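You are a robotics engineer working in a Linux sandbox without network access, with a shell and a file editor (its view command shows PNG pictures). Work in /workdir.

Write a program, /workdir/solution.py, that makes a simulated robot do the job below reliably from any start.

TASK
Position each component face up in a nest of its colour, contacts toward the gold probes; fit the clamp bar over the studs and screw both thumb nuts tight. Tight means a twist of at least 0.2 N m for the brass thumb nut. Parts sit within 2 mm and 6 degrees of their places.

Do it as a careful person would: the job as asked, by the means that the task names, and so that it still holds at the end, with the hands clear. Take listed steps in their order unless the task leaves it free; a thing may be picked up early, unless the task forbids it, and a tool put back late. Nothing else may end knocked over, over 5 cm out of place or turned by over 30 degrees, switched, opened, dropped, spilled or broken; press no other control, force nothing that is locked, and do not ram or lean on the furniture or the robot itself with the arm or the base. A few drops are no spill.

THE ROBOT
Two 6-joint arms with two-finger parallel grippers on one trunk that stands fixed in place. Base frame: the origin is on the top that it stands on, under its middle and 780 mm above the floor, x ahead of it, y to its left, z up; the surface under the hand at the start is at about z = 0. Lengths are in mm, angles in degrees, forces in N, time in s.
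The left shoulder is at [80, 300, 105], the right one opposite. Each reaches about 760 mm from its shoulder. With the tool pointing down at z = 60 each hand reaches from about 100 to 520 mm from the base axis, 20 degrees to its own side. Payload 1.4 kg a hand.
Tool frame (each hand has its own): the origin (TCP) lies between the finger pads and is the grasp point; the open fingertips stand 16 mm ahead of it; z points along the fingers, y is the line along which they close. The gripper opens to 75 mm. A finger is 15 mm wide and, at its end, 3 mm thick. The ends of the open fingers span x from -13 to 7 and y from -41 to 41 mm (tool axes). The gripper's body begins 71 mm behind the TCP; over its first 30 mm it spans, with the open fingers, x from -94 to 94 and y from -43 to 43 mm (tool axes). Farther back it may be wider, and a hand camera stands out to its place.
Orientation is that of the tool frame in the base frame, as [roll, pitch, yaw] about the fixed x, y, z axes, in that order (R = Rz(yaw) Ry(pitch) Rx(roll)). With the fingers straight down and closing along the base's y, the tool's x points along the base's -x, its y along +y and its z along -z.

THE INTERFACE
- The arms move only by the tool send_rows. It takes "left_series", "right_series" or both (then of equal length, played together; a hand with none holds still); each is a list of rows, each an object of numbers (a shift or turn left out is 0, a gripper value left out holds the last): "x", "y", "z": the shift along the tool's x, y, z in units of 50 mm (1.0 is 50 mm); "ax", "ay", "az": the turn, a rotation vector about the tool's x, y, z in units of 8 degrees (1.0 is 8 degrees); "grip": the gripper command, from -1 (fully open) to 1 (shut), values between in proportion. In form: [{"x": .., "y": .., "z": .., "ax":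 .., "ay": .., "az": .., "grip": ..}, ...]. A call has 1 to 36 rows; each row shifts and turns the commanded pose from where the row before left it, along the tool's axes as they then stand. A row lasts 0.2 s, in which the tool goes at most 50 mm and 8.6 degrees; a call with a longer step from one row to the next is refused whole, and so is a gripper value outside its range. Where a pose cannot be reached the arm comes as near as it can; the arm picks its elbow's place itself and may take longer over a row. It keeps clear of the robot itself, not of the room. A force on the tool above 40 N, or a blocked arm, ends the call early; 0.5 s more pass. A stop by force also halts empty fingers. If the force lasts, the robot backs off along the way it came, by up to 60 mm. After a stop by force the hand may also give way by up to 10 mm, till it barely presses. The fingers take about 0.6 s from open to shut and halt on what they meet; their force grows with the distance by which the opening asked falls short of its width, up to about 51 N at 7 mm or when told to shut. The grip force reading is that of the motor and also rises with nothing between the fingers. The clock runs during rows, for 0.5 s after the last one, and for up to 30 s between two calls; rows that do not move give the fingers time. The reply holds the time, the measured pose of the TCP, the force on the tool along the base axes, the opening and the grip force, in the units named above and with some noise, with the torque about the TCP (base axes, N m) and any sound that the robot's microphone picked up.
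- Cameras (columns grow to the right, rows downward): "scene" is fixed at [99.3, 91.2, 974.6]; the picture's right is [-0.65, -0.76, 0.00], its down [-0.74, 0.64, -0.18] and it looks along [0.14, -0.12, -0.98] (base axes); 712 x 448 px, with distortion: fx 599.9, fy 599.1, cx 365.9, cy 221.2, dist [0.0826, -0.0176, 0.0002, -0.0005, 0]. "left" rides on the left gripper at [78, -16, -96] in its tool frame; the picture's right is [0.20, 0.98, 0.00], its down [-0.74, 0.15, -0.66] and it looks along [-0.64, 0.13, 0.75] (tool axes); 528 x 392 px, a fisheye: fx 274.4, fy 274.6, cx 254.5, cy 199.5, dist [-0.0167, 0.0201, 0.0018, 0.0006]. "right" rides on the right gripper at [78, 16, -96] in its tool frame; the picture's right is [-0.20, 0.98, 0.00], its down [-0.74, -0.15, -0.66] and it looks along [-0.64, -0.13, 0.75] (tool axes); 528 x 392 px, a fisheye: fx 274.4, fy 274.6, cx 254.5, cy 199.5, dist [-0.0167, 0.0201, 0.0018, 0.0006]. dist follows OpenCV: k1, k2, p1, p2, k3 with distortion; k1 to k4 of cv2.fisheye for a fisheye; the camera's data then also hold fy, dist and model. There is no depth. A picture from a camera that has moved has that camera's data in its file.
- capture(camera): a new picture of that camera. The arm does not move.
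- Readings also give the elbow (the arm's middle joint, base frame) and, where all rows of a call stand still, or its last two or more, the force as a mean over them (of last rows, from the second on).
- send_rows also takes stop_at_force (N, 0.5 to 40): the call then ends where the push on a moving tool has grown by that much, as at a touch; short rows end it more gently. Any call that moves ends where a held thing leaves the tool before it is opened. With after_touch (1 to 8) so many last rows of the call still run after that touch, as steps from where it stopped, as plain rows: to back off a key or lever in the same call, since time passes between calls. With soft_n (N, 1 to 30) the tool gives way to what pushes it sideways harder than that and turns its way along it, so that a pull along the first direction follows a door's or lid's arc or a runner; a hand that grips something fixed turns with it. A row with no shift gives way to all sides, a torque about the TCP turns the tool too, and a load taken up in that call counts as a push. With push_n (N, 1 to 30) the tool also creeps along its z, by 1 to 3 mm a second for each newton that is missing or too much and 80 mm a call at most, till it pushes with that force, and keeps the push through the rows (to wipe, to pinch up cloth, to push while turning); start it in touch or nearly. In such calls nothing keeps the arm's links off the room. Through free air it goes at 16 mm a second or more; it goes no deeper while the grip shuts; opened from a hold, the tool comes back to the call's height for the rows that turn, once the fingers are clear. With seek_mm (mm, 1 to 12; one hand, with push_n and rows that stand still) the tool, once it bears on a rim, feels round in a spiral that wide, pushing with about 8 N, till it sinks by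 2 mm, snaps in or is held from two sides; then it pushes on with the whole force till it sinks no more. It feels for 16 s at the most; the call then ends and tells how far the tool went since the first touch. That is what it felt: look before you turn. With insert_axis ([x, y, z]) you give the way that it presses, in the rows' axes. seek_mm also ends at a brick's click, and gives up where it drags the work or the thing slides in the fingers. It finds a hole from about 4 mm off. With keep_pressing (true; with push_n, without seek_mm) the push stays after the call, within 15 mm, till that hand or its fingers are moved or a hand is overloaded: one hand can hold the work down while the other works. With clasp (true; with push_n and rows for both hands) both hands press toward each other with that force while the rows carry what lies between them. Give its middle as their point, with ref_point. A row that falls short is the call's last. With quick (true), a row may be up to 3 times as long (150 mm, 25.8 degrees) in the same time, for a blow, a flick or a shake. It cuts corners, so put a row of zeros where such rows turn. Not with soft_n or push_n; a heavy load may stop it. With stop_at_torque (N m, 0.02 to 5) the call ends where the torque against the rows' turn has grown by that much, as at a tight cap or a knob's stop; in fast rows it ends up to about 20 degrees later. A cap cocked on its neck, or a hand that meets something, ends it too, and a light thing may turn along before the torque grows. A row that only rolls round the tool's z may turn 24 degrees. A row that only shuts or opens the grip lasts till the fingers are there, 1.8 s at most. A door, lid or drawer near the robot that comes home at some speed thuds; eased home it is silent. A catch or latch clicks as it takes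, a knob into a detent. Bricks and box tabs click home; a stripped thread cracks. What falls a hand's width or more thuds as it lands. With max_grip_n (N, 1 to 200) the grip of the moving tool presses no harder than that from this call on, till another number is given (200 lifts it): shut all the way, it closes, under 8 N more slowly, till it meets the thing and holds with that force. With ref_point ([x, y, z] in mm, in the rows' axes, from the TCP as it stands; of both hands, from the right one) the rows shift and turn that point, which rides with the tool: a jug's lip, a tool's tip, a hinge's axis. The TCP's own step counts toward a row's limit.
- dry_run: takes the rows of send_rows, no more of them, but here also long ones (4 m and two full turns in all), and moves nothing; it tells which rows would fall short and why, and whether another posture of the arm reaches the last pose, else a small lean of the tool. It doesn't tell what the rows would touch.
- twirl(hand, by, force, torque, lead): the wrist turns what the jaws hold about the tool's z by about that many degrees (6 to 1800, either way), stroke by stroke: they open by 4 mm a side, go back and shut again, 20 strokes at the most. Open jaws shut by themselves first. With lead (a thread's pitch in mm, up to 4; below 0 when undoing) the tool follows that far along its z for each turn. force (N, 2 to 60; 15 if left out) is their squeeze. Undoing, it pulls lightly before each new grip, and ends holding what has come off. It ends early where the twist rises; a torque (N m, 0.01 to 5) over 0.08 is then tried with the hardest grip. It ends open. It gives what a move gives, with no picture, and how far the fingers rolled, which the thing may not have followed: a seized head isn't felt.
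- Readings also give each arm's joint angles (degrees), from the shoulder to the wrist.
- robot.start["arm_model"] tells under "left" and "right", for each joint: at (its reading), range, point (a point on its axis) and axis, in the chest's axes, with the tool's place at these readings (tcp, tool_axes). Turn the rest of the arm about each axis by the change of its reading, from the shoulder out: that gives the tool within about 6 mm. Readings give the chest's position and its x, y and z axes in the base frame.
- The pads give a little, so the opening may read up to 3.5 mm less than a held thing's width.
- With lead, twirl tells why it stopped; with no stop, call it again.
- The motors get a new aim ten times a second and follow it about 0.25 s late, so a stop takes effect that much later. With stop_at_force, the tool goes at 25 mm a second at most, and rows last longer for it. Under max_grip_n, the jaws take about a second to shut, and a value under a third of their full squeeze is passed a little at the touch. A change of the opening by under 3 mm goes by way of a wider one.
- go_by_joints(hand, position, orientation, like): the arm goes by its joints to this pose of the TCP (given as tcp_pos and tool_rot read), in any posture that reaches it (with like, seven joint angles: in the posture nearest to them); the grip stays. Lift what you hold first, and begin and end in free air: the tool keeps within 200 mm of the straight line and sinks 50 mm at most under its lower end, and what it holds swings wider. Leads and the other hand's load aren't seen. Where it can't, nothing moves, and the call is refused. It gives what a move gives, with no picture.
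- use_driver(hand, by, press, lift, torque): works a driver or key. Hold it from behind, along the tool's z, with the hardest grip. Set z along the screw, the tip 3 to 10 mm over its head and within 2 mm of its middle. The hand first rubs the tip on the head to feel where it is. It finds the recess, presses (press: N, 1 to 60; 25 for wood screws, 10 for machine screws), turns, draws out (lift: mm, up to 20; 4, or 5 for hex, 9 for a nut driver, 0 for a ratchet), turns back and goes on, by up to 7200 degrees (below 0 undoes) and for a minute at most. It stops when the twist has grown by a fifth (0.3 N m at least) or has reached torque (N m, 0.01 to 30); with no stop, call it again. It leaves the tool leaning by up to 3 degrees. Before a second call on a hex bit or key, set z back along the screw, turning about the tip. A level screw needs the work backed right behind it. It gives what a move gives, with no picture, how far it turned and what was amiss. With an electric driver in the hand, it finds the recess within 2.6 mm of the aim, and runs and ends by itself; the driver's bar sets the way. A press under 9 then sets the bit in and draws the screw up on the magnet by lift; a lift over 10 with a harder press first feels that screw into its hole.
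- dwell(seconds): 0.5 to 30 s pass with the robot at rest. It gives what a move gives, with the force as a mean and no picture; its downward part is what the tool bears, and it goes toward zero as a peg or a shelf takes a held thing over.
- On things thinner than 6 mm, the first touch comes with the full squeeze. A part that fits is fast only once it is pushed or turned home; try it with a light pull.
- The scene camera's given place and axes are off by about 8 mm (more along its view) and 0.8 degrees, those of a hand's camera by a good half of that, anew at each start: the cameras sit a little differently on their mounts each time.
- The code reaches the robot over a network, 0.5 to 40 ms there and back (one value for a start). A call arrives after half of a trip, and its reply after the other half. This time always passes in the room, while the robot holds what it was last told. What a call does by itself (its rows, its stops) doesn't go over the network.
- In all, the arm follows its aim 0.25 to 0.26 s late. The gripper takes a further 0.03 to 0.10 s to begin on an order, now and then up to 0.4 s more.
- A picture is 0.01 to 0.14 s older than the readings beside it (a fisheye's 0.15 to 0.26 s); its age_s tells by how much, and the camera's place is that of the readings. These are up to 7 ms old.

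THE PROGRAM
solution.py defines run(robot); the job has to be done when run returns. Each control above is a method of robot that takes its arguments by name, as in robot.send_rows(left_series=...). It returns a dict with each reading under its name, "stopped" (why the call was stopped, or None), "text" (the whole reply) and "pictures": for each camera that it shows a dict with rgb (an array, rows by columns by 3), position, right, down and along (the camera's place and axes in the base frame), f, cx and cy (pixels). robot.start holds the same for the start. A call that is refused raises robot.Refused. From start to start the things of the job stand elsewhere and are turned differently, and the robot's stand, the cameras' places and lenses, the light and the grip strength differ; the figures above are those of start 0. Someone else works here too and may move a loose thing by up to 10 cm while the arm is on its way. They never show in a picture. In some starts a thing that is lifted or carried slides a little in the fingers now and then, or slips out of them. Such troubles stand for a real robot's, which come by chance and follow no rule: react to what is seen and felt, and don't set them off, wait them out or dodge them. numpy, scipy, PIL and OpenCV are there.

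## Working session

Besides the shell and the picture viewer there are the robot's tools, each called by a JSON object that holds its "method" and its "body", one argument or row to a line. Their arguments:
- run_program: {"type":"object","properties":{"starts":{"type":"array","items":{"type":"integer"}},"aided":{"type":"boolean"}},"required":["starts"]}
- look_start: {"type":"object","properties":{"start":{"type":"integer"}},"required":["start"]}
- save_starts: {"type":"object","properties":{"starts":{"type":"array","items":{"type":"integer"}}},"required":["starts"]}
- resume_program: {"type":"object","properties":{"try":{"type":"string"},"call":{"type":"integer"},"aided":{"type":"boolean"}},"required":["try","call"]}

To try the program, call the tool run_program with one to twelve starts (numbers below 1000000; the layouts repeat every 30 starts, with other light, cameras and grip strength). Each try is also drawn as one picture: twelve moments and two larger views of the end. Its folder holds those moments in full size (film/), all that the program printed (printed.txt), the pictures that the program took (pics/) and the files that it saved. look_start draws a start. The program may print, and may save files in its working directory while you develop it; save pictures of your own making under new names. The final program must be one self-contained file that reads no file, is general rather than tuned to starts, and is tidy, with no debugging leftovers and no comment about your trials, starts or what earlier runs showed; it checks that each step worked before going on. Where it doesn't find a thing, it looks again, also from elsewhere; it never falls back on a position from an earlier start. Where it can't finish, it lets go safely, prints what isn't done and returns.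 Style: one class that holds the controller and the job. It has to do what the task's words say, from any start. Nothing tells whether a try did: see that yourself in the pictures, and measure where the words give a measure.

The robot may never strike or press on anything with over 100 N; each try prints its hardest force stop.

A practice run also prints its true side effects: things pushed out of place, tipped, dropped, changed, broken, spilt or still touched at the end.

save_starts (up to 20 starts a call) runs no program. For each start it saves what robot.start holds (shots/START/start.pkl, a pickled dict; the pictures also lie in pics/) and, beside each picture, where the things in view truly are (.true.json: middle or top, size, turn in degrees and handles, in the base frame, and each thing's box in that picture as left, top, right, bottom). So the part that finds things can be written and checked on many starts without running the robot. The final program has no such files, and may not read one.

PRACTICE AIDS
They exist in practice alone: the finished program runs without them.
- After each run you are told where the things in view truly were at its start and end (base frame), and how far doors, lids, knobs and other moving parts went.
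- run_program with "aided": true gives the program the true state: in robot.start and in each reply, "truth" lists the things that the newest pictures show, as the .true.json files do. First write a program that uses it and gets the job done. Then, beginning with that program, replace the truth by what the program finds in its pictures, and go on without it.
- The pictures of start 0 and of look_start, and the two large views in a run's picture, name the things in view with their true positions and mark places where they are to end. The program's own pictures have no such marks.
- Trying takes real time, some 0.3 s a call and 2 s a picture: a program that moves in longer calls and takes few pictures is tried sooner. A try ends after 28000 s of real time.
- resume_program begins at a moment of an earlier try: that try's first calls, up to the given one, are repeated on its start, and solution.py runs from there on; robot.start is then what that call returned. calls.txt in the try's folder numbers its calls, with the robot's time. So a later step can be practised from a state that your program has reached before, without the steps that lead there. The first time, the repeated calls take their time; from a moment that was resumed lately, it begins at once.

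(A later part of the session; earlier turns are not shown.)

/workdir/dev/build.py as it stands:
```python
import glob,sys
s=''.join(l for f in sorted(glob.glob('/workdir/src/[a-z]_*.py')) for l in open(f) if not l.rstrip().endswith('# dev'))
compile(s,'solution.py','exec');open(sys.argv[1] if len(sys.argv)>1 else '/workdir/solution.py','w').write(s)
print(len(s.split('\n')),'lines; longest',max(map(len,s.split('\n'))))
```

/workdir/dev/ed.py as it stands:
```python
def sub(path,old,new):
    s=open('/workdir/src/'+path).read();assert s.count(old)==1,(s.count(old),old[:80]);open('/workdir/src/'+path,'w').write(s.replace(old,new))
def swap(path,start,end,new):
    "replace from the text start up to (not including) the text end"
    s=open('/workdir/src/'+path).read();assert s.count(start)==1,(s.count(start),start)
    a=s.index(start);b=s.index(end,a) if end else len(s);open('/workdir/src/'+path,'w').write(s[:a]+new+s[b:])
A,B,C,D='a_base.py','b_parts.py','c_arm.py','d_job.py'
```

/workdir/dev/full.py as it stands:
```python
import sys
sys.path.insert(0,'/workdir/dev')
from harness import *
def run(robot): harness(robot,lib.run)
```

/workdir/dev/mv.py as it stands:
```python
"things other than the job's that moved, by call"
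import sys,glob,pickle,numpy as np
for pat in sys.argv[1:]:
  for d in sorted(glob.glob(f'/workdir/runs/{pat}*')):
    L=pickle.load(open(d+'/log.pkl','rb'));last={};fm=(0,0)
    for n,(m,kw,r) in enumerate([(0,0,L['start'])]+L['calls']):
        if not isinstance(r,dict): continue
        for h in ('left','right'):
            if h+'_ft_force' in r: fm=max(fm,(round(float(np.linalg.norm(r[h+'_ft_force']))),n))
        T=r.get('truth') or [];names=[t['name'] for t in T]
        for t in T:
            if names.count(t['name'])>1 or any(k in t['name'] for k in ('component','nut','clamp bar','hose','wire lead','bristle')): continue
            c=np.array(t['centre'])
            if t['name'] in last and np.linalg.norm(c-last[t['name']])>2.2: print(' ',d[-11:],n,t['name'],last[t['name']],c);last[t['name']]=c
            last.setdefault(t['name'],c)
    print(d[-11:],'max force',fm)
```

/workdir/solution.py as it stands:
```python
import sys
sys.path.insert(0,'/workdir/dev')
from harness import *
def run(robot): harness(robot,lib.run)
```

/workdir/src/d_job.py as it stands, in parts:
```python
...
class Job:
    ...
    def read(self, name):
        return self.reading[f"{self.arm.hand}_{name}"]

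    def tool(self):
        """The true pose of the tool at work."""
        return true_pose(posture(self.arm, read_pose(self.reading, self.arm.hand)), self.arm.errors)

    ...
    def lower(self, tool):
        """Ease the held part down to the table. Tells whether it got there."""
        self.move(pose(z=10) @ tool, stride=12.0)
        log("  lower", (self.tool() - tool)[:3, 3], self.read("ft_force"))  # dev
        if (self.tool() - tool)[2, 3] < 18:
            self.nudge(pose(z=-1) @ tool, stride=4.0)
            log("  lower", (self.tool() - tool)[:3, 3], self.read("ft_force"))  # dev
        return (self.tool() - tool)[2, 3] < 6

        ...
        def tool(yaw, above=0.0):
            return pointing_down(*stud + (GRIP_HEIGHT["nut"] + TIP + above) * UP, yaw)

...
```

View /workdir/runs/039_start36/film.png

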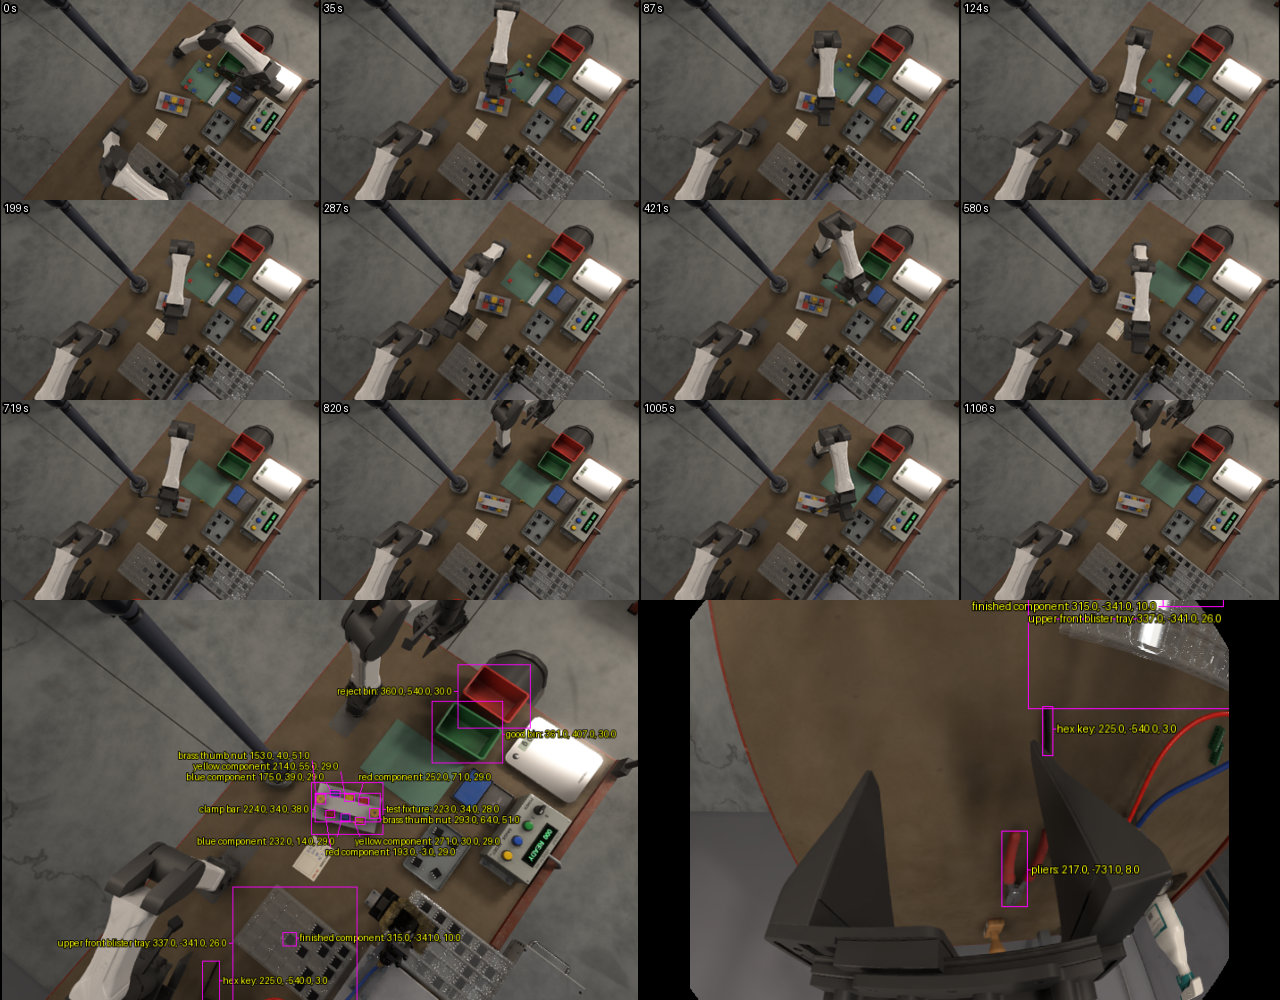

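```bash
cd /workdir/dev && python3 - <<'EOF'
from ed import *
sub(D, "return (self.tool() - tool)[2, 3] < 6", "return (self.tool() - tool)[2, 3] < 7")
EOF
cd /workdir; cp -r src dev/src_v11; python3 dev/build.py; grep -nE "dbg|log\(|mark\(|truth|# dev|open\(|pickle|start [0-9]|runs/" solution.py; python3 -m pyflakes solution.py 2>&1 | head; python3 - <<'EOF'
import ast,re,collections
s=open('/workdir/solution.py').read();t=ast.parse(s)
names=collections.Counter(re.findall(r'[A-Za-z_]\w*',s))
for n in ast.walk(t):
    if isinstance(n,(ast.FunctionDef,ast.ClassDef)) and names[n.name]<2: print('unused',n.name)
    if isinstance(n,ast.Name) and isinstance(n.ctx,ast.Store) and names[n.id]<2: print('unused',n.id)
# unused locals and undefined names
import builtins
g={n.name for n in t.body if isinstance(n,(ast.FunctionDef,ast.ClassDef))}|{x.id for n in t.body if isinstance(n,ast.Assign) for x in ast.walk(n) if isinstance(x,ast.Name)}|{(a.asname or a.name) for n in t.body if isinstance(n,(ast.Import,ast.ImportFrom)) for a in n.names}|set(dir(builtins))
fs=[n for n in t.body if isinstance(n,ast.FunctionDef)]+[m for n in t.body if isinstance(n,ast.ClassDef) for m in n.body if isinstance(m,ast.FunctionDef)]
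for f in fs:
    st={x.id for x in ast.walk(f) if isinstance(x,ast.Name) and isinstance(x.ctx,ast.Store)}|{x.arg for x in ast.walk(f) if isinstance(x,ast.arg)}|{x.name for x in ast.walk(f) if isinstance(x,ast.FunctionDef) and x is not f}
    ld={x.id for x in ast.walk(f) if isinstance(x,ast.Name) and isinstance(x.ctx,ast.Load)}
    if st-ld-{'_'}: print(f.name,'unused',st-ld-{'_'})
    if ld-st-g: print(f.name,'undefined',ld-st-g)
EOF
```

```text
1709 lines; longest 118
667:    return np.mean(np.abs(np.diff(np.log(red + 0.03), 2, axis=0)) * sample(view.free, spots).all(0))
697:    contrast = cv2.morphologyEx(np.log(smooth), cv2.MORPH_GRADIENT, np.ones((3, 3))).max(-1)
python3.13: No module named pyflakes
unused __init__
fit_part unused {'frame'}
grasps unused {'self'}
footprint unused {'self'}
resting_tool unused {'self'}
attempt undefined {'trouble'}
```

{"method": "run_program", "body": {
  "starts": [20,21,22,23,24]
}}

```text
start 20: the program ran to its end; ended at 1187 s after 918 calls; force stops 0; side effects: none; picture: runs/040_start20/film.png
truly, at the start (base frame, mm): test fixture middle [244.0, -27.0, 28.0], turned -83.0 degrees; red component middle [390.0, 17.0, 3.0], turned -158.0 degrees; blue component middle [222.0, 102.0, 7.0], turned -113.0 degrees; yellow component middle [228.0, 252.0, 7.0], turned 158.0 degrees; blue component middle [263.0, 198.0, 7.0], turned -26.0 degrees; yellow component middle [325.0, 124.0, 7.0], turned -174.0 degrees; red component middle [472.0, 155.0, 3.0], turned 106.0 degrees; clamp bar middle [390.0, 198.0, 9.0], turned -90.0 degrees; brass thumb nut middle [248.0, 345.0, 9.0], turned -122.0 degrees; brass thumb nut middle [327.0, 164.0, 13.0], turned -90.0 degrees; finished component middle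 [401.0, -325.0, 27.0], turned -90.0 degrees; finished component middle [358.0, -325.0, 27.0], turned -89.0 degrees; finished component middle [444.0, -324.0, 27.0], turned -90.0 degrees; finished component middle [401.0, -358.0, 27.0], turned -89.0 degrees; second near bristle tips middle [464.0, -188.0, 147.0], slid to -0.0 (shut 0.0, open 28.0); second near bristle tuft middle [464.0, -188.0, 115.0], turned to -0.0 degrees (shut 0.0, open 50.0)
truly, at the end (base frame, mm): test fixture middle [244.0, -28.0, 28.0], turned -83.0 degrees; red component middle [272.0, -66.0, 29.0], turned -83.0 degrees; blue component middle [261.0, 17.0, 29.0], turned -83.0 degrees; yellow component middle [227.0, -72.0, 29.0], turned 97.0 degrees; blue component middle [222.0, -30.0, 29.0], turned 96.0 degrees; yellow component middle [266.0, -25.0, 29.0], turned -83.0 degrees; red component middle [217.0, 11.0, 29.0], turned 97.0 degrees; clamp bar middle [244.0, -28.0, 38.0], turned 97.0 degrees; brass thumb nut middle [253.0, -103.0, 51.0], turned -126.0 degrees; brass thumb nut middle [235.0, 48.0, 51.0], turned -138.0 degrees; hex key middle [225.0, -590.0, 3.0], turned -75.0 degrees; finished component middle [315.0, -391.0, 10.0], turned -89.0 degrees; upper front blister tray middle [337.0, -391.0, 26.0], turned -90.0 degrees; blister tray middle [337.0, -391.0, 9.0], turned -90.0 degrees; reject bin middle [360.0, 490.0, 30.0], turned -90.0 degrees; finished component middle [358.0, -391.0, 27.0], turned -88.0 degrees
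truly, parts that move: second near bristle tips slides from 0 (shut) to 28 (open) mm: -0 at the start, -0 to -0 on the way, -0 at the end; second near bristle tuft turns from 0 (shut) to 50 (open) degrees: -0 at the start, -0 to -0 on the way, -0 at the end; gauge button slides from 0 (shut) to 4 (open) mm: -0 at the start, -0 to -0 on the way, -0 at the end; reset button slides from 0 (shut) to 4 (open) mm: -0 at the start, -0 to -0 on the way, -0 at the end; first near bristle tuft turns from 0 (shut) to 50 (open) degrees: 0 at the start, 0 to 0 on the way, 0 at the end; first near bristle tips slides from 0 (shut) to 28 (open) mm: -0 at the start, -0 to -0 on the way, -0 at the end; first left bristle tuft turns from 0 (shut) to 50 (open) degrees: 0 at the start, 0 to 0 on the way, 0 at the end; first left bristle tips slides from 0 (shut) to 28 (open) mm: -0 at the start, -0 to -0 on the way, -0 at the end
seating a red component: it is not in the fingers
tightening a thumb nut: the hand did not get to it
Done.

start 21: the program ran to its end; ended at 1397 s after 1272 calls; force stops 0; side effects: none; picture: runs/040_start21/film.png
truly, at the start (base frame, mm): test fixture middle [298.0, -135.0, 28.0], turned 74.0 degrees; red component middle [173.0, 93.0, 7.0], turned -1.0 degrees; blue component middle [183.0, 223.0, 7.0], turned 70.0 degrees; yellow component middle [254.0, 230.0, 7.0], turned -90.0 degrees; blue component middle [181.0, -57.0, 3.0], turned -51.0 degrees; yellow component middle [176.0, 290.0, 3.0], turned -46.0 degrees; red component middle [263.0, 79.0, 7.0], turned 177.0 degrees; clamp bar middle [340.0, 148.0, 9.0], turned -90.0 degrees; brass thumb nut middle [275.0, 124.0, 13.0], turned -76.0 degrees; brass thumb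 nut middle [311.0, 11.0, 9.0], turned 81.0 degrees; second near bristle tuft middle [414.0, -238.0, 115.0], turned to -0.0 degrees (shut 0.0, open 50.0); second near bristle tips middle [414.0, -238.0, 147.0], slid to -0.0 (shut 0.0, open 28.0); finished component middle [308.0, -375.0, 27.0], turned -89.0 degrees; parts scale tare button middle [464.0, 345.0, 19.0], slid to -0.0 (shut 0.0, open 2.0); good bin middle [310.0, 310.0, 30.0], turned -88.0 degrees; finished component middle [351.0, -375.0, 27.0], turned -90.0 degrees
truly, at the end (base frame, mm): test fixture middle [298.0, -135.0, 28.0], turned 74.0 degrees; red component middle [308.0, -181.0, 29.0], turned -106.0 degrees; blue component middle [265.0, -169.0, 29.0], turned 74.0 degrees; yellow component middle [331.0, -101.0, 29.0], turned -106.0 degrees; blue component middle [319.0, -141.0, 29.0], turned -106.0 degrees; yellow component middle [276.0, -129.0, 29.0], turned 74.0 degrees; red component middle [288.0, -88.0, 29.0], turned 74.0 degrees; clamp bar middle [297.0, -134.0, 38.0], turned -106.0 degrees; brass thumb nut middle [319.0, -62.0, 51.0], turned 147.0 degrees; brass thumb nut middle [277.0, -208.0, 51.0], turned 39.0 degrees; finished component middle [265.0, -441.0, 10.0], turned -89.0 degrees; upper front blister tray middle [287.0, -441.0, 26.0], turned -90.0 degrees; hex key middle [175.0, -640.0, 3.0], turned -75.0 degrees; blister tray middle [287.0, -441.0, 9.0], turned -90.0 degrees; reject bin middle [310.0, 440.0, 30.0], turned -90.0 degrees; finished component middle [308.0, -441.0, 27.0], turned -88.0 degrees
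truly, parts that move: second near bristle tuft turns from 0 (shut) to 50 (open) degrees: -0 at the start, -0 to -0 on the way, -0 at the end; second near bristle tips slides from 0 (shut) to 28 (open) mm: -0 at the start, -0 to -0 on the way, -0 at the end; parts scale tare button slides from 0 (shut) to 2 (open) mm: -0 at the start, -0 to -0 on the way, -0 at the end; first near bristle tuft turns from 0 (shut) to 50 (open) degrees: 0 at the start, 0 to 0 on the way, 0 at the end; first near bristle tips slides from 0 (shut) to 28 (open) mm: -0 at the start, -0 to -0 on the way, -0 at the end; first left bristle tuft turns from 0 (shut) to 50 (open) degrees: 0 at the start, 0 to 0 on the way, 0 at the end; first left bristle tips slides from 0 (shut) to 28 (open) mm: -0 at the start, -0 to -0 on the way, -0 at the end
seating a yellow component: the hand did not get to it
seating a yellow component: the hand did not get to it
seating a yellow component: the hand did not get to it
seating a yellow component: the hand did not get to it
seating a yellow component: the hand did not get to it
seating a yellow component: something is in the way of the hand
fitting the clamp bar: there is no room to put it down
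Done.

start 22: the program ran to its end; ended at 971 s after 783 calls; force stops 0; side effects: none; picture: runs/040_start22/film.png
truly, at the start (base frame, mm): test fixture middle [246.0, 140.0, 28.0], turned -109.0 degrees; red component middle [320.0, 271.0, 7.0], turned 179.0 degrees; blue component middle [223.0, 306.0, 7.0], turned -29.0 degrees; yellow component middle [360.0, 217.0, 3.0], turned 10.0 degrees; blue component middle [322.0, 420.0, 7.0], turned -86.0 degrees; yellow component middle [213.0, 408.0, 7.0], turned 8.0 degrees; red component middle [270.0, 348.0, 7.0], turned 122.0 degrees; clamp bar middle [390.0, 348.0, 9.0], turned -90.0 degrees; brass thumb nut middle [210.0, 495.0, 9.0], turned 150.0 degrees; brass thumb nut middle [321.0, 326.0, 13.0], turned -91.0 degrees; air hose middle [439.0, -333.0, 82.0]; finished component middle [401.0, -307.0, 27.0], turned -90.0 degrees; finished component middle [401.0, -274.0, 27.0], turned -91.0 degrees; finished component middle [444.0, -306.0, 27.0], turned -91.0 degrees; finished component middle [358.0, -241.0, 27.0], turned -88.0 degrees; finished component middle [444.0, -240.0, 27.0], turned -88.0 degrees
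truly, at the end (base frame, mm): test fixture middle [246.0, 140.0, 28.0], turned -109.0 degrees; red component middle [239.0, 187.0, 29.0], turned 71.0 degrees; blue component middle [225.0, 148.0, 29.0], turned 71.0 degrees; yellow component middle [211.0, 108.0, 29.0], turned 71.0 degrees; blue component middle [282.0, 172.0, 29.0], turned -110.0 degrees; yellow component middle [268.0, 132.0, 29.0], turned -109.0 degrees; red component middle [254.0, 93.0, 29.0], turned -110.0 degrees; clamp bar middle [247.0, 139.0, 38.0], turned 71.0 degrees; brass thumb nut middle [221.0, 68.0, 51.0], turned -78.0 degrees; brass thumb nut middle [272.0, 212.0, 51.0], turned 93.0 degrees; hex key middle [225.0, -440.0, 3.0], turned -75.0 degrees; pliers middle [217.0, -631.0, 8.0], turned -86.0 degrees; parts mat middle [300.0, 348.0, 2.0], turned -90.0 degrees; good bin middle [360.0, 510.0, 30.0], turned -88.0 degrees; pressure knob middle [350.0, -630.0, 112.0], turned to 200.0 degrees (shut 0.0, open 280.0); reject bin middle [360.0, 640.0, 30.0], turned -90.0 degrees
truly, parts that move: pressure knob turns from 0 (shut) to 280 (open) degrees: 200 at the start, 200 to 200 on the way, 200 at the end; first near bristle tuft turns from 0 (shut) to 50 (open) degrees: 0 at the start, 0 to 0 on the way, 0 at the end; first near bristle tips slides from 0 (shut) to 28 (open) mm: -0 at the start, -0 to -0 on the way, -0 at the end; first left bristle tuft turns from 0 (shut) to 50 (open) degrees: 0 at the start, 0 to 0 on the way, 0 at the end; parts scale tare button slides from 0 (shut) to 2 (open) mm: -0 at the start, -0 to -0 on the way, -0 at the end; first left bristle tips slides from 0 (shut) to 28 (open) mm: -0 at the start, -0 to -0 on the way, -0 at the end; second near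 bristle tuft turns from 0 (shut) to 50 (open) degrees: -0 at the start, -0 to -0 on the way, -0 at the end
Done.

start 23: the program ran to its end; ended at 1155 s after 874 calls; force stops 0; side effects: none; picture: runs/040_start23/film.png
truly, at the start (base frame, mm): test fixture middle [190.0, -68.0, 28.0], turned -93.0 degrees; red component middle [347.0, 19.0, 3.0], turned -34.0 degrees; blue component middle [236.0, 183.0, 7.0], turned 146.0 degrees; yellow component middle [215.0, 70.0, 7.0], turned -155.0 degrees; blue component middle [349.0, -31.0, 3.0], turned 97.0 degrees; yellow component middle [163.0, 208.0, 7.0], turned 8.0 degrees; red component middle [214.0, 135.0, 7.0], turned -55.0 degrees; clamp bar middle [340.0, 148.0, 9.0], turned -90.0 degrees; brass thumb nut middle [283.0, 86.0, 13.0], turned -169.0 degrees; brass thumb nut middle [292.0, -24.0, 9.0], turned -40.0 degrees; parts scale tare button middle [464.0, 345.0, 19.0], slid to -0.0 (shut 0.0, open 2.0); second near bristle tuft middle [414.0, -238.0, 115.0], turned to -0.0 degrees (shut 0.0, open 50.0); finished component middle [308.0, -375.0, 27.0], turned -89.0 degrees; second near bristle tips middle [414.0, -238.0, 147.0], slid to -0.0 (shut 0.0, open 28.0); good bin middle [310.0, 310.0, 30.0], turned -88.0 degrees; finished component middle [351.0, -375.0, 27.0], turned -90.0 degrees
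truly, at the end (base frame, mm): test fixture middle [190.0, -68.0, 28.0], turned -94.0 degrees; red component middle [210.0, -112.0, 29.0], turned -93.0 degrees; blue component middle [168.0, -67.0, 29.0], turned 86.0 degrees; yellow component middle [212.0, -70.0, 29.0], turned -94.0 degrees; blue component middle [215.0, -27.0, 29.0], turned -94.0 degrees; yellow component middle [165.0, -109.0, 29.0], turned 86.0 degrees; red component middle [170.0, -24.0, 29.0], turned 86.0 degrees; clamp bar middle [191.0, -68.0, 38.0], turned 87.0 degrees; brass thumb nut middle [195.0, 8.0, 51.0], turned 158.0 degrees; brass thumb nut middle [185.0, -144.0, 51.0], turned 166.0 degrees; finished component middle [265.0, -441.0, 10.0], turned -89.0 degrees; hex key middle [175.0, -640.0, 3.0], turned -75.0 degrees; upper front blister tray middle [287.0, -441.0, 26.0], turned -90.0 degrees; blister tray middle [287.0, -441.0, 9.0], turned -90.0 degrees; finished component middle [308.0, -441.0, 27.0], turned -88.0 degrees; finished component middle [308.0, -375.0, 27.0], turned -89.0 degrees
truly, parts that move: parts scale tare button slides from 0 (shut) to 2 (open) mm: -0 at the start, -0 to -0 on the way, -0 at the end; second near bristle tuft turns from 0 (shut) to 50 (open) degrees: -0 at the start, -0 to -0 on the way, -0 at the end; second near bristle tips slides from 0 (shut) to 28 (open) mm: -0 at the start, -0 to -0 on the way, -0 at the end; first near bristle tuft turns from 0 (shut) to 50 (open) degrees: 0 at the start, 0 to 0 on the way, 0 at the end; first near bristle tips slides from 0 (shut) to 28 (open) mm: -0 at the start, -0 to -0 on the way, -0 at the end; first left bristle tuft turns from 0 (shut) to 50 (open) degrees: 0 at the start, 0 to 0 on the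 way, 0 at the end; first left bristle tips slides from 0 (shut) to 28 (open) mm: -0 at the start, -0 to -0 on the way, -0 at the end
fitting the clamp bar: there is no room to put it down
Done.

start 24: the program ran to its end; ended at 1104 s after 907 calls; force stops 0; side effects: none; picture: runs/040_start24/film.png
truly, at the start (base frame, mm): test fixture middle [185.0, 36.0, 28.0], turned -4.0 degrees; red component middle [321.0, 84.0, 3.0], turned -108.0 degrees; blue component middle [164.0, 132.0, 3.0], turned 175.0 degrees; yellow component middle [425.0, 200.0, 3.0], turned -24.0 degrees; blue component middle [214.0, 314.0, 7.0], turned 92.0 degrees; yellow component middle [188.0, 379.0, 3.0], turned 39.0 degrees; red component middle [220.0, 248.0, 7.0], turned 122.0 degrees; clamp bar middle [340.0, 248.0, 9.0], turned -90.0 degrees; brass thumb nut middle [277.0, 234.0, 13.0], turned 127.0 degrees; brass thumb nut middle [280.0, 180.0, 13.0], turned 91.0 degrees; finished component middle [394.0, -307.0, 27.0], turned -89.0 degrees; finished component middle [394.0, -274.0, 27.0], turned -90.0 degrees; finished component middle [394.0, -340.0, 27.0], turned -88.0 degrees; finished component middle [351.0, -308.0, 27.0], turned -89.0 degrees; finished component middle [351.0, -275.0, 27.0], turned -90.0 degrees; ink pad middle [460.0, 295.0, 8.0], turned -90.0 degrees
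truly, at the end (base frame, mm): test fixture middle [185.0, 36.0, 28.0], turned -4.0 degrees; red component middle [141.0, 16.0, 29.0], turned 176.0 degrees; blue component middle [183.0, 14.0, 29.0], turned 176.0 degrees; yellow component middle [226.0, 10.0, 29.0], turned 176.0 degrees; blue component middle [145.0, 62.0, 29.0], turned -4.0 degrees; yellow component middle [187.0, 59.0, 29.0], turned -3.0 degrees; red component middle [229.0, 56.0, 29.0], turned -4.0 degrees; clamp bar middle [184.0, 35.0, 38.0], turned 176.0 degrees; brass thumb nut middle [261.0, 31.0, 51.0], turned 34.0 degrees; brass thumb nut middle [109.0, 41.0, 51.0], turned -170.0 degrees; hex key middle [175.0, -540.0, 3.0], turned -75.0 degrees; reject bin middle [310.0, 540.0, 30.0], turned -90.0 degrees; finished component middle [265.0, -341.0, 10.0], turned -89.0 degrees; good bin middle [310.0, 410.0, 30.0], turned -88.0 degrees; upper front blister tray middle [287.0, -341.0, 26.0], turned -90.0 degrees; blister tray middle [287.0, -341.0, 9.0], turned -90.0 degrees
truly, parts that move: first near bristle tuft turns from 0 (shut) to 50 (open) degrees: 0 at the start, 0 to 0 on the way, 0 at the end; second near bristle tuft turns from 0 (shut) to 50 (open) degrees: -0 at the start, -0 to -0 on the way, -0 at the end; first near bristle tips slides from 0 (shut) to 28 (open) mm: -0 at the start, -0 to -0 on the way, -0 at the end; second near bristle tips slides from 0 (shut) to 28 (open) mm: -0 at the start, -0 to -0 on the way, -0 at the end; first left bristle tuft turns from 0 (shut) to 50 (open) degrees: 0 at the start, 0 to 0 on the way, 0 at the end
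seating a yellow component: there is no room to put it down
tightening a thumb nut: it does not come tight
Done.
```

```bash
cd /workdir; ls runs/040_start24; head -c 1500 runs/040_start24/calls.txt; echo; tail -n 25 runs/040_start24/calls.txt | cut -c1-200
```

```text
calls.txt
film
film.png
pics
printed.txt
solution.py
1 2.0 s send_rows
2 4.7 s send_rows
3 6.7 s send_rows
4 9.5 s send_rows
5 9.5 s capture
6 13.9 s send_rows
7 17.1 s send_rows
8 18.1 s dwell
9 18.2 s capture
10 19.7 s send_rows
11 20.8 s dwell
12 20.8 s capture
13 21.6 s go_by_joints
14 23.6 s send_rows
15 24.6 s dwell
16 24.6 s capture
17 25.4 s go_by_joints
18 27.4 s send_rows
19 28.4 s dwell
20 28.4 s capture
21 30.0 s send_rows
22 31.1 s dwell
23 31.1 s capture
24 33.1 s send_rows
25 34.1 s dwell
26 34.2 s capture
27 36.2 s send_rows
28 37.2 s dwell
29 37.2 s capture
30 38.8 s send_rows
31 39.9 s dwell
32 39.9 s capture
33 43.9 s go_by_joints
34 48.3 s send_rows
35 49.3 s dwell
36 49.4 s capture
37 50.0 s dry_run
38 50.0 s dry_run
39 51.1 s dry_run
40 51.1 s dry_run
41 53.7 s send_rows
42 54.8 s dwell
43 54.8 s capture
44 56.3 s send_rows
45 57.4 s dwell
46 57.4 s capture
47 58.5 s send_rows
48 59.6 s dwell
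49 59.6 s capture
50 60.8 s send_rows
51 62.5 s send_rows
52 64.3 s send_rows
53 68.1 s send_rows
54 69.1 s dwell
55 69.2 s capture
56 70.6 s send_rows
57 72.1 s send_rows
58 73.2 s dwell
59 73.2 s capture
60 74.5 s send_rows
61 75.5 s dwell
62 75.5 s capture
63 76.7 s send_rows
64 77.8 s dwell
65 77.8 s capture
66 79.0 s send_rows
67 79.9 s send_rows
68 81.3 s send_rows
69 82.3 s dwell
70 82.4 s capture
71 83.5 s send_rows
72 84.9 s send_rows
73 86.2 s send_rows
74 87.0 s go_by_joints
75 88.1 s send_rows
76 89.8 s send_rows
77 90.9 s dwell
78 90.9 s capture
79 92.3 s send_rows
80 93.5 s send_rows
81 94.5 s dwell
82 9
883 1066.8 s send_rows
884 1072.7 s send_rows
885 1073.7 s send_rows
886 1074.7 s dwell
887 1074.7 s capture
888 1080.9 s send_rows
889 1082.1 s send_rows
890 1085.2 s send_rows
891 1086.2 s send_rows
892 1087.1 s send_rows
893 1088.1 s send_rows
894 1089.2 s send_rows
895 1090.2 s send_rows
896 1091.1 s send_rows
897 1092.1 s send_rows
898 1093.0 s send_rows
899 1094.0 s send_rows
900 1094.8 s go_by_joints
901 1095.8 s dwell
902 1095.8 s capture
903 1097.6 s send_rows
904 1098.4 s go_by_joints
905 1100.4 s send_rows
906 1104.3 s send_rows
907 1104.4 s capture
```

```bash
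cd /workdir; cp solution.py dev/built_v11.py; cp dev/full.py solution.py
```

```text
(no output)
```

{"method": "run_program", "body": {
  "starts": [20,21,23,24],
  "aided": true
}}

```text
start 20: the program ran to its end; ended at 1199 s after 951 calls; force stops 0; side effects: none; picture: runs/041_start20/film.png
truly, at the start (base frame, mm): test fixture middle [244.0, -27.0, 28.0], turned -83.0 degrees; red component middle [390.0, 17.0, 3.0], turned -158.0 degrees; blue component middle [222.0, 102.0, 7.0], turned -113.0 degrees; yellow component middle [228.0, 252.0, 7.0], turned 158.0 degrees; blue component middle [263.0, 198.0, 7.0], turned -26.0 degrees; yellow component middle [325.0, 124.0, 7.0], turned -174.0 degrees; red component middle [472.0, 155.0, 3.0], turned 106.0 degrees; clamp bar middle [390.0, 198.0, 9.0], turned -90.0 degrees; brass thumb nut middle [248.0, 345.0, 9.0], turned -122.0 degrees; brass thumb nut middle [327.0, 164.0, 13.0], turned -90.0 degrees; finished component middle [401.0, -325.0, 27.0], turned -90.0 degrees; finished component middle [358.0, -325.0, 27.0], turned -89.0 degrees; finished component middle [444.0, -324.0, 27.0], turned -90.0 degrees; finished component middle [401.0, -358.0, 27.0], turned -89.0 degrees; second near bristle tips middle [464.0, -188.0, 147.0], slid to -0.0 (shut 0.0, open 28.0); second near bristle tuft middle [464.0, -188.0, 115.0], turned to -0.0 degrees (shut 0.0, open 50.0)
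truly, at the end (base frame, mm): test fixture middle [244.0, -28.0, 28.0], turned -83.0 degrees; red component middle [272.0, -66.0, 29.0], turned -83.0 degrees; blue component middle [261.0, 17.0, 29.0], turned -83.0 degrees; yellow component middle [266.0, -25.0, 29.0], turned -83.0 degrees; blue component middle [222.0, -30.0, 29.0], turned 97.0 degrees; yellow component middle [227.0, -72.0, 29.0], turned 97.0 degrees; red component middle [217.0, 12.0, 29.0], turned 97.0 degrees; clamp bar middle [245.0, -27.0, 38.0], turned 97.0 degrees; brass thumb nut middle [253.0, -103.0, 51.0], turned -6.0 degrees; brass thumb nut middle [235.0, 48.0, 51.0], turned -128.0 degrees; hex key middle [225.0, -590.0, 3.0], turned -75.0 degrees; finished component middle [315.0, -391.0, 10.0], turned -89.0 degrees; upper front blister tray middle [337.0, -391.0, 26.0], turned -90.0 degrees; blister tray middle [337.0, -391.0, 9.0], turned -90.0 degrees; reject bin middle [360.0, 490.0, 30.0], turned -90.0 degrees; finished component middle [358.0, -391.0, 27.0], turned -88.0 degrees
truly, parts that move: second near bristle tips slides from 0 (shut) to 28 (open) mm: -0 at the start, -0 to -0 on the way, -0 at the end; second near bristle tuft turns from 0 (shut) to 50 (open) degrees: -0 at the start, -0 to -0 on the way, -0 at the end; reset button slides from 0 (shut) to 4 (open) mm: -0 at the start, -0 to -0 on the way, -0 at the end; first near bristle tuft turns from 0 (shut) to 50 (open) degrees: 0 at the start, 0 to 0 on the way, 0 at the end; first near bristle tips slides from 0 (shut) to 28 (open) mm: -0 at the start, -0 to -0 on the way, -0 at the end; first left bristle tuft turns from 0 (shut) to 50 (open) degrees: 0 at the start, 0 to 0 on the way, 0 at the end; first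 left bristle tips slides from 0 (shut) to 28 (open) mm: -0 at the start, -0 to -0 on the way, -0 at the end
seating a blue component: it is no longer where it was seen
tightening a thumb nut: it is not in the fingers
Done.

start 21: the program ran to its end; ended at 1414 s after 1384 calls; force stops 0; side effects: none; picture: runs/041_start21/film.png
truly, at the start (base frame, mm): test fixture middle [298.0, -135.0, 28.0], turned 74.0 degrees; red component middle [173.0, 93.0, 7.0], turned -1.0 degrees; blue component middle [183.0, 223.0, 7.0], turned 70.0 degrees; yellow component middle [254.0, 230.0, 7.0], turned -90.0 degrees; blue component middle [181.0, -57.0, 3.0], turned -51.0 degrees; yellow component middle [176.0, 290.0, 3.0], turned -46.0 degrees; red component middle [263.0, 79.0, 7.0], turned 177.0 degrees; clamp bar middle [340.0, 148.0, 9.0], turned -90.0 degrees; brass thumb nut middle [275.0, 124.0, 13.0], turned -76.0 degrees; brass thumb nut middle [311.0, 11.0, 9.0], turned 81.0 degrees; second near bristle tuft middle [414.0, -238.0, 115.0], turned to -0.0 degrees (shut 0.0, open 50.0); second near bristle tips middle [414.0, -238.0, 147.0], slid to -0.0 (shut 0.0, open 28.0); finished component middle [308.0, -375.0, 27.0], turned -89.0 degrees; parts scale tare button middle [464.0, 345.0, 19.0], slid to -0.0 (shut 0.0, open 2.0); good bin middle [310.0, 310.0, 30.0], turned -88.0 degrees; finished component middle [351.0, -375.0, 27.0], turned -90.0 degrees
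truly, at the end (base frame, mm): test fixture middle [298.0, -135.0, 28.0], turned 74.0 degrees; red component middle [308.0, -182.0, 29.0], turned -106.0 degrees; blue component middle [265.0, -169.0, 29.0], turned 74.0 degrees; yellow component middle [332.0, -101.0, 29.0], turned -106.0 degrees; blue component middle [320.0, -141.0, 29.0], turned -106.0 degrees; yellow component middle [277.0, -129.0, 29.0], turned 74.0 degrees; red component middle [288.0, -89.0, 29.0], turned 74.0 degrees; clamp bar middle [298.0, -135.0, 38.0], turned 74.0 degrees; brass thumb nut middle [319.0, -62.0, 51.0], turned -119.0 degrees; brass thumb nut middle [277.0, -208.0, 51.0], turned -29.0 degrees; finished component middle [265.0, -441.0, 10.0], turned -89.0 degrees; upper front blister tray middle [287.0, -441.0, 26.0], turned -90.0 degrees; hex key middle [175.0, -640.0, 3.0], turned -75.0 degrees; blister tray middle [287.0, -441.0, 9.0], turned -90.0 degrees; finished component middle [308.0, -441.0, 27.0], turned -88.0 degrees; reject bin middle [310.0, 440.0, 30.0], turned -90.0 degrees
truly, parts that move: second near bristle tuft turns from 0 (shut) to 50 (open) degrees: -0 at the start, -0 to -0 on the way, -0 at the end; second near bristle tips slides from 0 (shut) to 28 (open) mm: -0 at the start, -0 to -0 on the way, -0 at the end; parts scale tare button slides from 0 (shut) to 2 (open) mm: -0 at the start, -0 to -0 on the way, -0 at the end; first near bristle tuft turns from 0 (shut) to 50 (open) degrees: 0 at the start, -1.5 to 0.1 on the way, 0.1 at the end; first near bristle tips slides from 0 (shut) to 28 (open) mm: -0 at the start, -0 to -0 on the way, -0 at the end; first left bristle tuft turns from 0 (shut) to 50 (open) degrees: 0 at the start, 0 to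 0 on the way, 0 at the end; first left bristle tips slides from 0 (shut) to 28 (open) mm: -0 at the start, -0 to -0 on the way, -0 at the end
seating a yellow component: the hand did not get to it
seating a yellow component: the hand did not get to it
seating a yellow component: the hand did not get to it
seating a yellow component: the hand did not get to it
seating a yellow component: the hand did not get to it
seating a yellow component: something is in the way of the hand
seating a yellow component: the hand did not get to it
seating a yellow component: it is not in the fingers
Done.

start 23: the program ran to its end; ended at 1171 s after 882 calls; force stops 0; side effects: none; picture: runs/041_start23/film.png
truly, at the start (base frame, mm): test fixture middle [190.0, -68.0, 28.0], turned -93.0 degrees; red component middle [347.0, 19.0, 3.0], turned -34.0 degrees; blue component middle [236.0, 183.0, 7.0], turned 146.0 degrees; yellow component middle [215.0, 70.0, 7.0], turned -155.0 degrees; blue component middle [349.0, -31.0, 3.0], turned 97.0 degrees; yellow component middle [163.0, 208.0, 7.0], turned 8.0 degrees; red component middle [214.0, 135.0, 7.0], turned -55.0 degrees; clamp bar middle [340.0, 148.0, 9.0], turned -90.0 degrees; brass thumb nut middle [283.0, 86.0, 13.0], turned -169.0 degrees; brass thumb nut middle [292.0, -24.0, 9.0], turned -40.0 degrees; parts scale tare button middle [464.0, 345.0, 19.0], slid to -0.0 (shut 0.0, open 2.0); second near bristle tuft middle [414.0, -238.0, 115.0], turned to -0.0 degrees (shut 0.0, open 50.0); finished component middle [308.0, -375.0, 27.0], turned -89.0 degrees; second near bristle tips middle [414.0, -238.0, 147.0], slid to -0.0 (shut 0.0, open 28.0); good bin middle [310.0, 310.0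, 30.0], turned -88.0 degrees; finished component middle [351.0, -375.0, 27.0], turned -90.0 degrees
truly, at the end (base frame, mm): test fixture middle [190.0, -68.0, 28.0], turned -94.0 degrees; red component middle [210.0, -111.0, 29.0], turned -94.0 degrees; blue component middle [167.0, -66.0, 29.0], turned 87.0 degrees; yellow component middle [213.0, -69.0, 29.0], turned -94.0 degrees; blue component middle [215.0, -27.0, 29.0], turned -94.0 degrees; yellow component middle [165.0, -109.0, 29.0], turned 86.0 degrees; red component middle [170.0, -25.0, 29.0], turned 86.0 degrees; clamp bar middle [190.0, -68.0, 38.0], turned 87.0 degrees; brass thumb nut middle [195.0, 8.0, 51.0], turned 158.0 degrees; brass thumb nut middle [185.0, -144.0, 51.0], turned 171.0 degrees; hex key middle [175.0, -640.0, 3.0], turned -75.0 degrees; finished component middle [265.0, -441.0, 10.0], turned -89.0 degrees; upper front blister tray middle [287.0, -441.0, 26.0], turned -90.0 degrees; blister tray middle [287.0, -441.0, 9.0], turned -90.0 degrees; finished component middle [308.0, -441.0, 27.0], turned -88.0 degrees; finished component middle [308.0, -375.0, 27.0], turned -89.0 degrees
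truly, parts that move: parts scale tare button slides from 0 (shut) to 2 (open) mm: -0 at the start, -0 to -0 on the way, -0 at the end; second near bristle tuft turns from 0 (shut) to 50 (open) degrees: -0 at the start, -0 to -0 on the way, -0 at the end; second near bristle tips slides from 0 (shut) to 28 (open) mm: -0 at the start, -0 to -0 on the way, -0 at the end; first near bristle tuft turns from 0 (shut) to 50 (open) degrees: 0 at the start, 0 to 0 on the way, 0 at the end; first near bristle tips slides from 0 (shut) to 28 (open) mm: -0 at the start, -0 to -0 on the way, -0 at the end; first left bristle tuft turns from 0 (shut) to 50 (open) degrees: 0 at the start, 0 to 0 on the way, 0 at the end; first left bristle tips slides from 0 (shut) to 28 (open) mm: -0 at the start, -0 to -0 on the way, -0 at the end
seating a blue component: it is no longer where it was seen
fitting the clamp bar: there is no room to put it down
Done.

start 24: the program ran to its end; ended at 1017 s after 812 calls; force stops 0; side effects: none; picture: runs/041_start24/film.png
truly, at the start (base frame, mm): test fixture middle [185.0, 36.0, 28.0], turned -4.0 degrees; red component middle [321.0, 84.0, 3.0], turned -108.0 degrees; blue component middle [164.0, 132.0, 3.0], turned 175.0 degrees; yellow component middle [425.0, 200.0, 3.0], turned -24.0 degrees; blue component middle [214.0, 314.0, 7.0], turned 92.0 degrees; yellow component middle [188.0, 379.0, 3.0], turned 39.0 degrees; red component middle [220.0, 248.0, 7.0], turned 122.0 degrees; clamp bar middle [340.0, 248.0, 9.0], turned -90.0 degrees; brass thumb nut middle [277.0, 234.0, 13.0], turned 127.0 degrees; brass thumb nut middle [280.0, 180.0, 13.0], turned 91.0 degrees; finished component middle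 [394.0, -307.0, 27.0], turned -89.0 degrees; finished component middle [394.0, -274.0, 27.0], turned -90.0 degrees; finished component middle [394.0, -340.0, 27.0], turned -88.0 degrees; finished component middle [351.0, -308.0, 27.0], turned -89.0 degrees; finished component middle [351.0, -275.0, 27.0], turned -90.0 degrees; ink pad middle [460.0, 295.0, 8.0], turned -90.0 degrees
truly, at the end (base frame, mm): test fixture middle [185.0, 36.0, 28.0], turned -4.0 degrees; red component middle [141.0, 16.0, 29.0], turned 176.0 degrees; blue component middle [183.0, 13.0, 29.0], turned 176.0 degrees; yellow component middle [225.0, 10.0, 29.0], turned 176.0 degrees; blue component middle [145.0, 61.0, 29.0], turned -4.0 degrees; yellow component middle [186.0, 58.0, 29.0], turned -4.0 degrees; red component middle [228.0, 55.0, 29.0], turned -4.0 degrees; clamp bar middle [184.0, 35.0, 38.0], turned 176.0 degrees; brass thumb nut middle [261.0, 31.0, 51.0], turned -109.0 degrees; brass thumb nut middle [109.0, 41.0, 51.0], turned 21.0 degrees; hex key middle [175.0, -540.0, 3.0], turned -75.0 degrees; reject bin middle [310.0, 540.0, 30.0], turned -90.0 degrees; finished component middle [265.0, -341.0, 10.0], turned -89.0 degrees; good bin middle [310.0, 410.0, 30.0], turned -88.0 degrees; upper front blister tray middle [287.0, -341.0, 26.0], turned -90.0 degrees; blister tray middle [287.0, -341.0, 9.0], turned -90.0 degrees
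truly, parts that move: first near bristle tuft turns from 0 (shut) to 50 (open) degrees: 0 at the start, 0 to 0 on the way, 0 at the end; second near bristle tuft turns from 0 (shut) to 50 (open) degrees: -0 at the start, -0 to -0 on the way, -0 at the end; first near bristle tips slides from 0 (shut) to 28 (open) mm: -0 at the start, -0 to -0 on the way, -0 at the end; second near bristle tips slides from 0 (shut) to 28 (open) mm: -0 at the start, -0 to -0 on the way, -0 at the end; first left bristle tuft turns from 0 (shut) to 50 (open) degrees: 0 at the start, 0 to 0 on the way, -0 at the end; first left bristle tips slides from 0 (shut) to 28 (open) mm: -0 at the start, -0 to -0 on the way, -0 at the end
Done.
```

```bash
cd /workdir; cp dev/built_v11.py solution.py; python3 dev/mv.py 041; grep -nE "TROUBLE" runs/041*/out.txt | cut -c1-150; grep -vE " dry | cand |SYNC|plan|bins|scene" runs/041_start21/out.txt | awk '/FIT yellow/ {c++} c>=1' | grep -E "FIT|chosen|STOP|pick|settle|TROUBLE|width|spot|lookout" | head -90 | cut -c1-190
```

```text
041_start20 max force (11, 513)
  041_start21 510 good bin [310. 310.  30.] [314. 310.  30.]
  041_start21 734 good bin [314. 310.  30.] [316. 309.  30.]
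041_start21 max force (8, 1085)
041_start23 max force (9, 498)
041_start24 max force (9, 138)
runs/041_start20/out.txt:100:[155 160] TROUBLE seating a blue component it is no longer where it was seen
runs/041_start20/out.txt:433:[667 794] TROUBLE tightening a thumb nut it is not in the fingers
runs/041_start21/out.txt:166:[264 309] TROUBLE seating a yellow component the hand did not get to it
runs/041_start21/out.txt:208:[309 338] TROUBLE seating a yellow component the hand did not get to it
runs/041_start21/out.txt:258:[362 368] TROUBLE seating a yellow component the hand did not get to it
runs/041_start21/out.txt:327:[434 399] TROUBLE seating a yellow component the hand did not get to it
runs/041_start21/out.txt:397:[510 432] TROUBLE seating a yellow component the hand did not get to it
runs/041_start21/out.txt:468:[586 467] TROUBLE seating a yellow component something is in the way of the hand
runs/041_start21/out.txt:538:[657 496] TROUBLE seating a yellow component the hand did not get to it
runs/041_start21/out.txt:663:[821 640] TROUBLE seating a yellow component it is not in the fingers
runs/041_start23/out.txt:214:[353 388] TROUBLE seating a blue component it is no longer where it was seen
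runs/041_start23/out.txt:328:[496 564] TROUBLE fitting the clamp bar there is no room to put it down
[237 277] FIT yellow component
[245 290]   lookout [176.89 289.87   2.38] left
[256 290]   chosen ('l', 0, -12, -18, 0, 22, 0.03, (7, 0.08), None, -12)
[260 305]   pick 1 [176.97 293.12  -0.32   2.73  -1.85  43.43] 0.97
[263 308]   pick 1 [176.1  292.2   -0.08  -0.01  -0.09  43.55] 0.96
[264 309] STOP None ["left hand out of reach, approached as far as the arm can: row 1 (row 1: the arm would meet the robot's body; short by 9.0 mm and 0.0 degrees)"]
[264 309] TROUBLE seating a yellow component the hand did not get to it
[269 316] FIT yellow component
[273 321]   lookout [174.52 291.08   2.12] left
[301 321]   chosen ('l', 0, 0, -33, -13, 28, 0.02, (6, 0.05), None, -28)
[305 334]   pick 1 [177.   292.44   0.17   2.88  -2.28  43.22] 0.97
[308 337]   pick 1 [176.81 291.96  -0.35   0.05  -0.78  44.07] 0.97
[309 338] STOP None ["left hand out of reach, approached as far as the arm can: row 1 (row 1: the arm would meet the robot's body; short by 10.0 mm and 1.0 degrees)"]
[309 338] TROUBLE seating a yellow component the hand did not get to it
[313 344] FIT yellow component
[317 349]   lookout [175.69 291.3    1.85] left
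[354 349]   chosen ('l', 0, -12, -18, 0, 22, 0.02, (8, 0.07), None, -39)
[358 365]   pick 1 [176.66 292.73  -0.23   2.07  -1.51  43.6 ] 0.97
[361 367]   pick 1 [176.66 292.51  -0.46   0.76  -0.73  43.73] 0.94
[362 368] STOP None ["left hand out of reach, approached as far as the arm can: row 1 (row 1: the arm would meet the robot's body; short by 9.0 mm and 0.0 degrees)"]
[362 368] TROUBLE seating a yellow component the hand did not get to it
[367 376] FIT yellow component
[371 381]   lookout [175.04 291.35   1.74] left
[426 381]   chosen ('l', 0, 0, -33, -13, 28, 0.05, (5, 0.04), None, -62)
[430 396]   pick 1 [176.73 292.68  -0.01   3.31  -2.18  43.49] 0.98
[433 398]   pick 1 [176.79 292.05  -0.38   0.92  -1.39  43.3 ] 0.97
[434 399] STOP None ["left hand out of reach, approached as far as the arm can: row 1 (row 1: the arm would meet the robot's body; short by 8.0 mm and 0.0 degrees)"]
[434 399] TROUBLE seating a yellow component the hand did not get to it
[438 406] FIT yellow component
[443 412]   lookout [175.67 291.37   1.82] left
[499 412]   chosen ('l', 0, 0, 0, 0, 26, 0.49, (-5, 0.02), None, -58)
[503 426]   pick 1 [175.8  293.45  -0.69   2.48  -2.13  43.39] 0.97
[506 429]   pick 1 [175.42 292.32  -0.72   0.29  -0.22  43.36] 0.96
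[509 431]   pick 1 [175.42 292.41  -0.95   1.73  -0.42  43.76] 0.95
[510 432] TROUBLE seating a yellow component the hand did not get to it
[514 439] FIT yellow component
[518 444]   lookout [174.59 291.25   1.25] left
[572 444]   chosen ('l', 0, 0, -18, 0, 27, 0.31, (-1, 0.02), None, -49)
[576 458]   pick 1 [175.92 293.28  -0.57   3.57  -2.06  43.39] 0.97
[579 461]   pick 1 [176.65 292.46  -0.46   1.99  -1.32  43.58] 0.96
[582 463]   pick 1 [175.67 291.88  -0.06   0.73  -0.4   43.23] 0.96
[583 464]    settle [-0.97 -0.16 -4.48  0.35 -0.24  0.01]
[584 465]    settle [-0.97 -0.16 -4.38  0.35 -0.24  0.01]
[585 466] STOP None ["left hand out of reach, approached as far as the arm can: row 1 (row 1: the arm would meet the robot's body; short by 4.0 mm and 0.0 degrees)"]
[585 466]    settle [-0.97 -0.16 -4.38  0.35 -0.24  0.01]
[586 467] TROUBLE seating a yellow component something is in the way of the hand
[590 473] FIT yellow component
[594 479]   lookout [174.52 290.97   2.14] left
[652 479]   chosen ('l', 0, -23, -18, -13, 21, 0.23, (13, 0.09), None, -52)
[656 494]   pick 1 [177.3  292.76  -0.4    2.89  -0.73  43.84] 0.97
[657 496] STOP None ["left hand out of reach, approached as far as the arm can: row 4 (row 4: the arm would meet the robot's body; short by 16.0 mm and 1.0 degrees)"]
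[657 496] TROUBLE seating a yellow component the hand did not get to it
[662 503] FIT yellow component
[666 508]   lookout [176.5  291.46   1.8 ] left
[723 508]   chosen ('l', 0, 0, 0, 13, 25, 0.36, (-2, 0.08), None, -45)
[727 524]   pick 1 [175.57 293.96  -0.47   2.63  -2.24  43.71] 0.97
[730 526]   pick 1 [175.31 292.53  -0.88   0.13  -0.9   43.31] 0.96
[733 528]   pick 1 [174.91 291.45  -0.02   0.98  -0.74  43.27] 0.95
[734 530]    settle [-1.25 -1.75 -2.02  0.65 -0.59  0.17]
[735 530]    settle [-1.12 -1.74 -1.74  0.55 -0.49  0.17]
[736 531]    settle [-1.17 -1.54 -1.74  0.55 -0.49  0.07]
[738 535]   width 23.1 23.2
[740 537]   spot [220.   0.   0.   0.   0. -30.]
[752 552]   lookout [220.21  -0.72  -0.67] left
[752 552]   chosen ('r', 180, 0, 0, 0, 34, 0.0, (40, 0.02), 20, 37)
[759 568]   pick 1 [226.95   1.55   1.52   0.17   1.26 -29.18] 0.98
[762 570]   pick 1 [226.26   0.71   2.42   0.7    0.35 -29.37] 0.98
[765 572]   pick 1 [226.13   0.22   1.97  -0.33   0.99 -29.5 ] 0.96
[766 573]    settle [ 0.14  0.28 -0.04 -0.28 -0.1  -0.23]
[767 575]   width 23.1 23.4
[798 608] FIT yellow component
[805 622]   lookout [254.63 233.38   2.42] left
[806 622]   chosen ('l', 270, 0, 0, 0, 33, 0.38, (9, 0.25), None, -38)
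[810 628]   pick 1 [256.55 230.13   2.75  -0.17  -0.2    1.38] 0.88
[813 630]   pick 7 [255.93 232.34   4.57  -1.14  -0.73   2.64] 0.0
[816 633]   pick 7 [255.97 232.01   5.14  -2.19  -0.48   2.71] 0.0
[817 635]    settle [-0.84  0.87 -0.95 -0.05 -0.08 -0.2 ]
[818 636]    settle [-0.84  0.77 -0.95 -0.05 -0.08 -0.2 ]
[819 637]    settle [-0.13 -0.22 -0.4   0.15  0.02 -0.19]
[820 639]   width 0.0 36.1
[821 640] TROUBLE seating a yellow component it is not in the fingers
[825 648] FIT yellow component
[829 654]   lookout [256.06 231.52   4.45] left
[832 657]   lookout [165.58 209.02   5.85] left
[833 657]   chosen ('l', 0, 0, 0, 0, 30, 0.01, (12, 0.04), None, 18)
[837 661]   pick 1 [166.15 206.75   3.9   -0.16  -1.33  -0.43] 0.97
[840 664]   pick 1 [165.95 206.6    3.63   0.01  -0.92  -0.42] 0.97
[843 666]   pick 1 [165.43 206.3    3.42   0.77  -0.77  -0.33] 0.98
[844 667]    settle [ 0.93  0.8   0.21  0.05 -0.04  0.16]
[845 668]    settle [ 0.52  0.51  1.29 -0.05  0.05  0.25]
```

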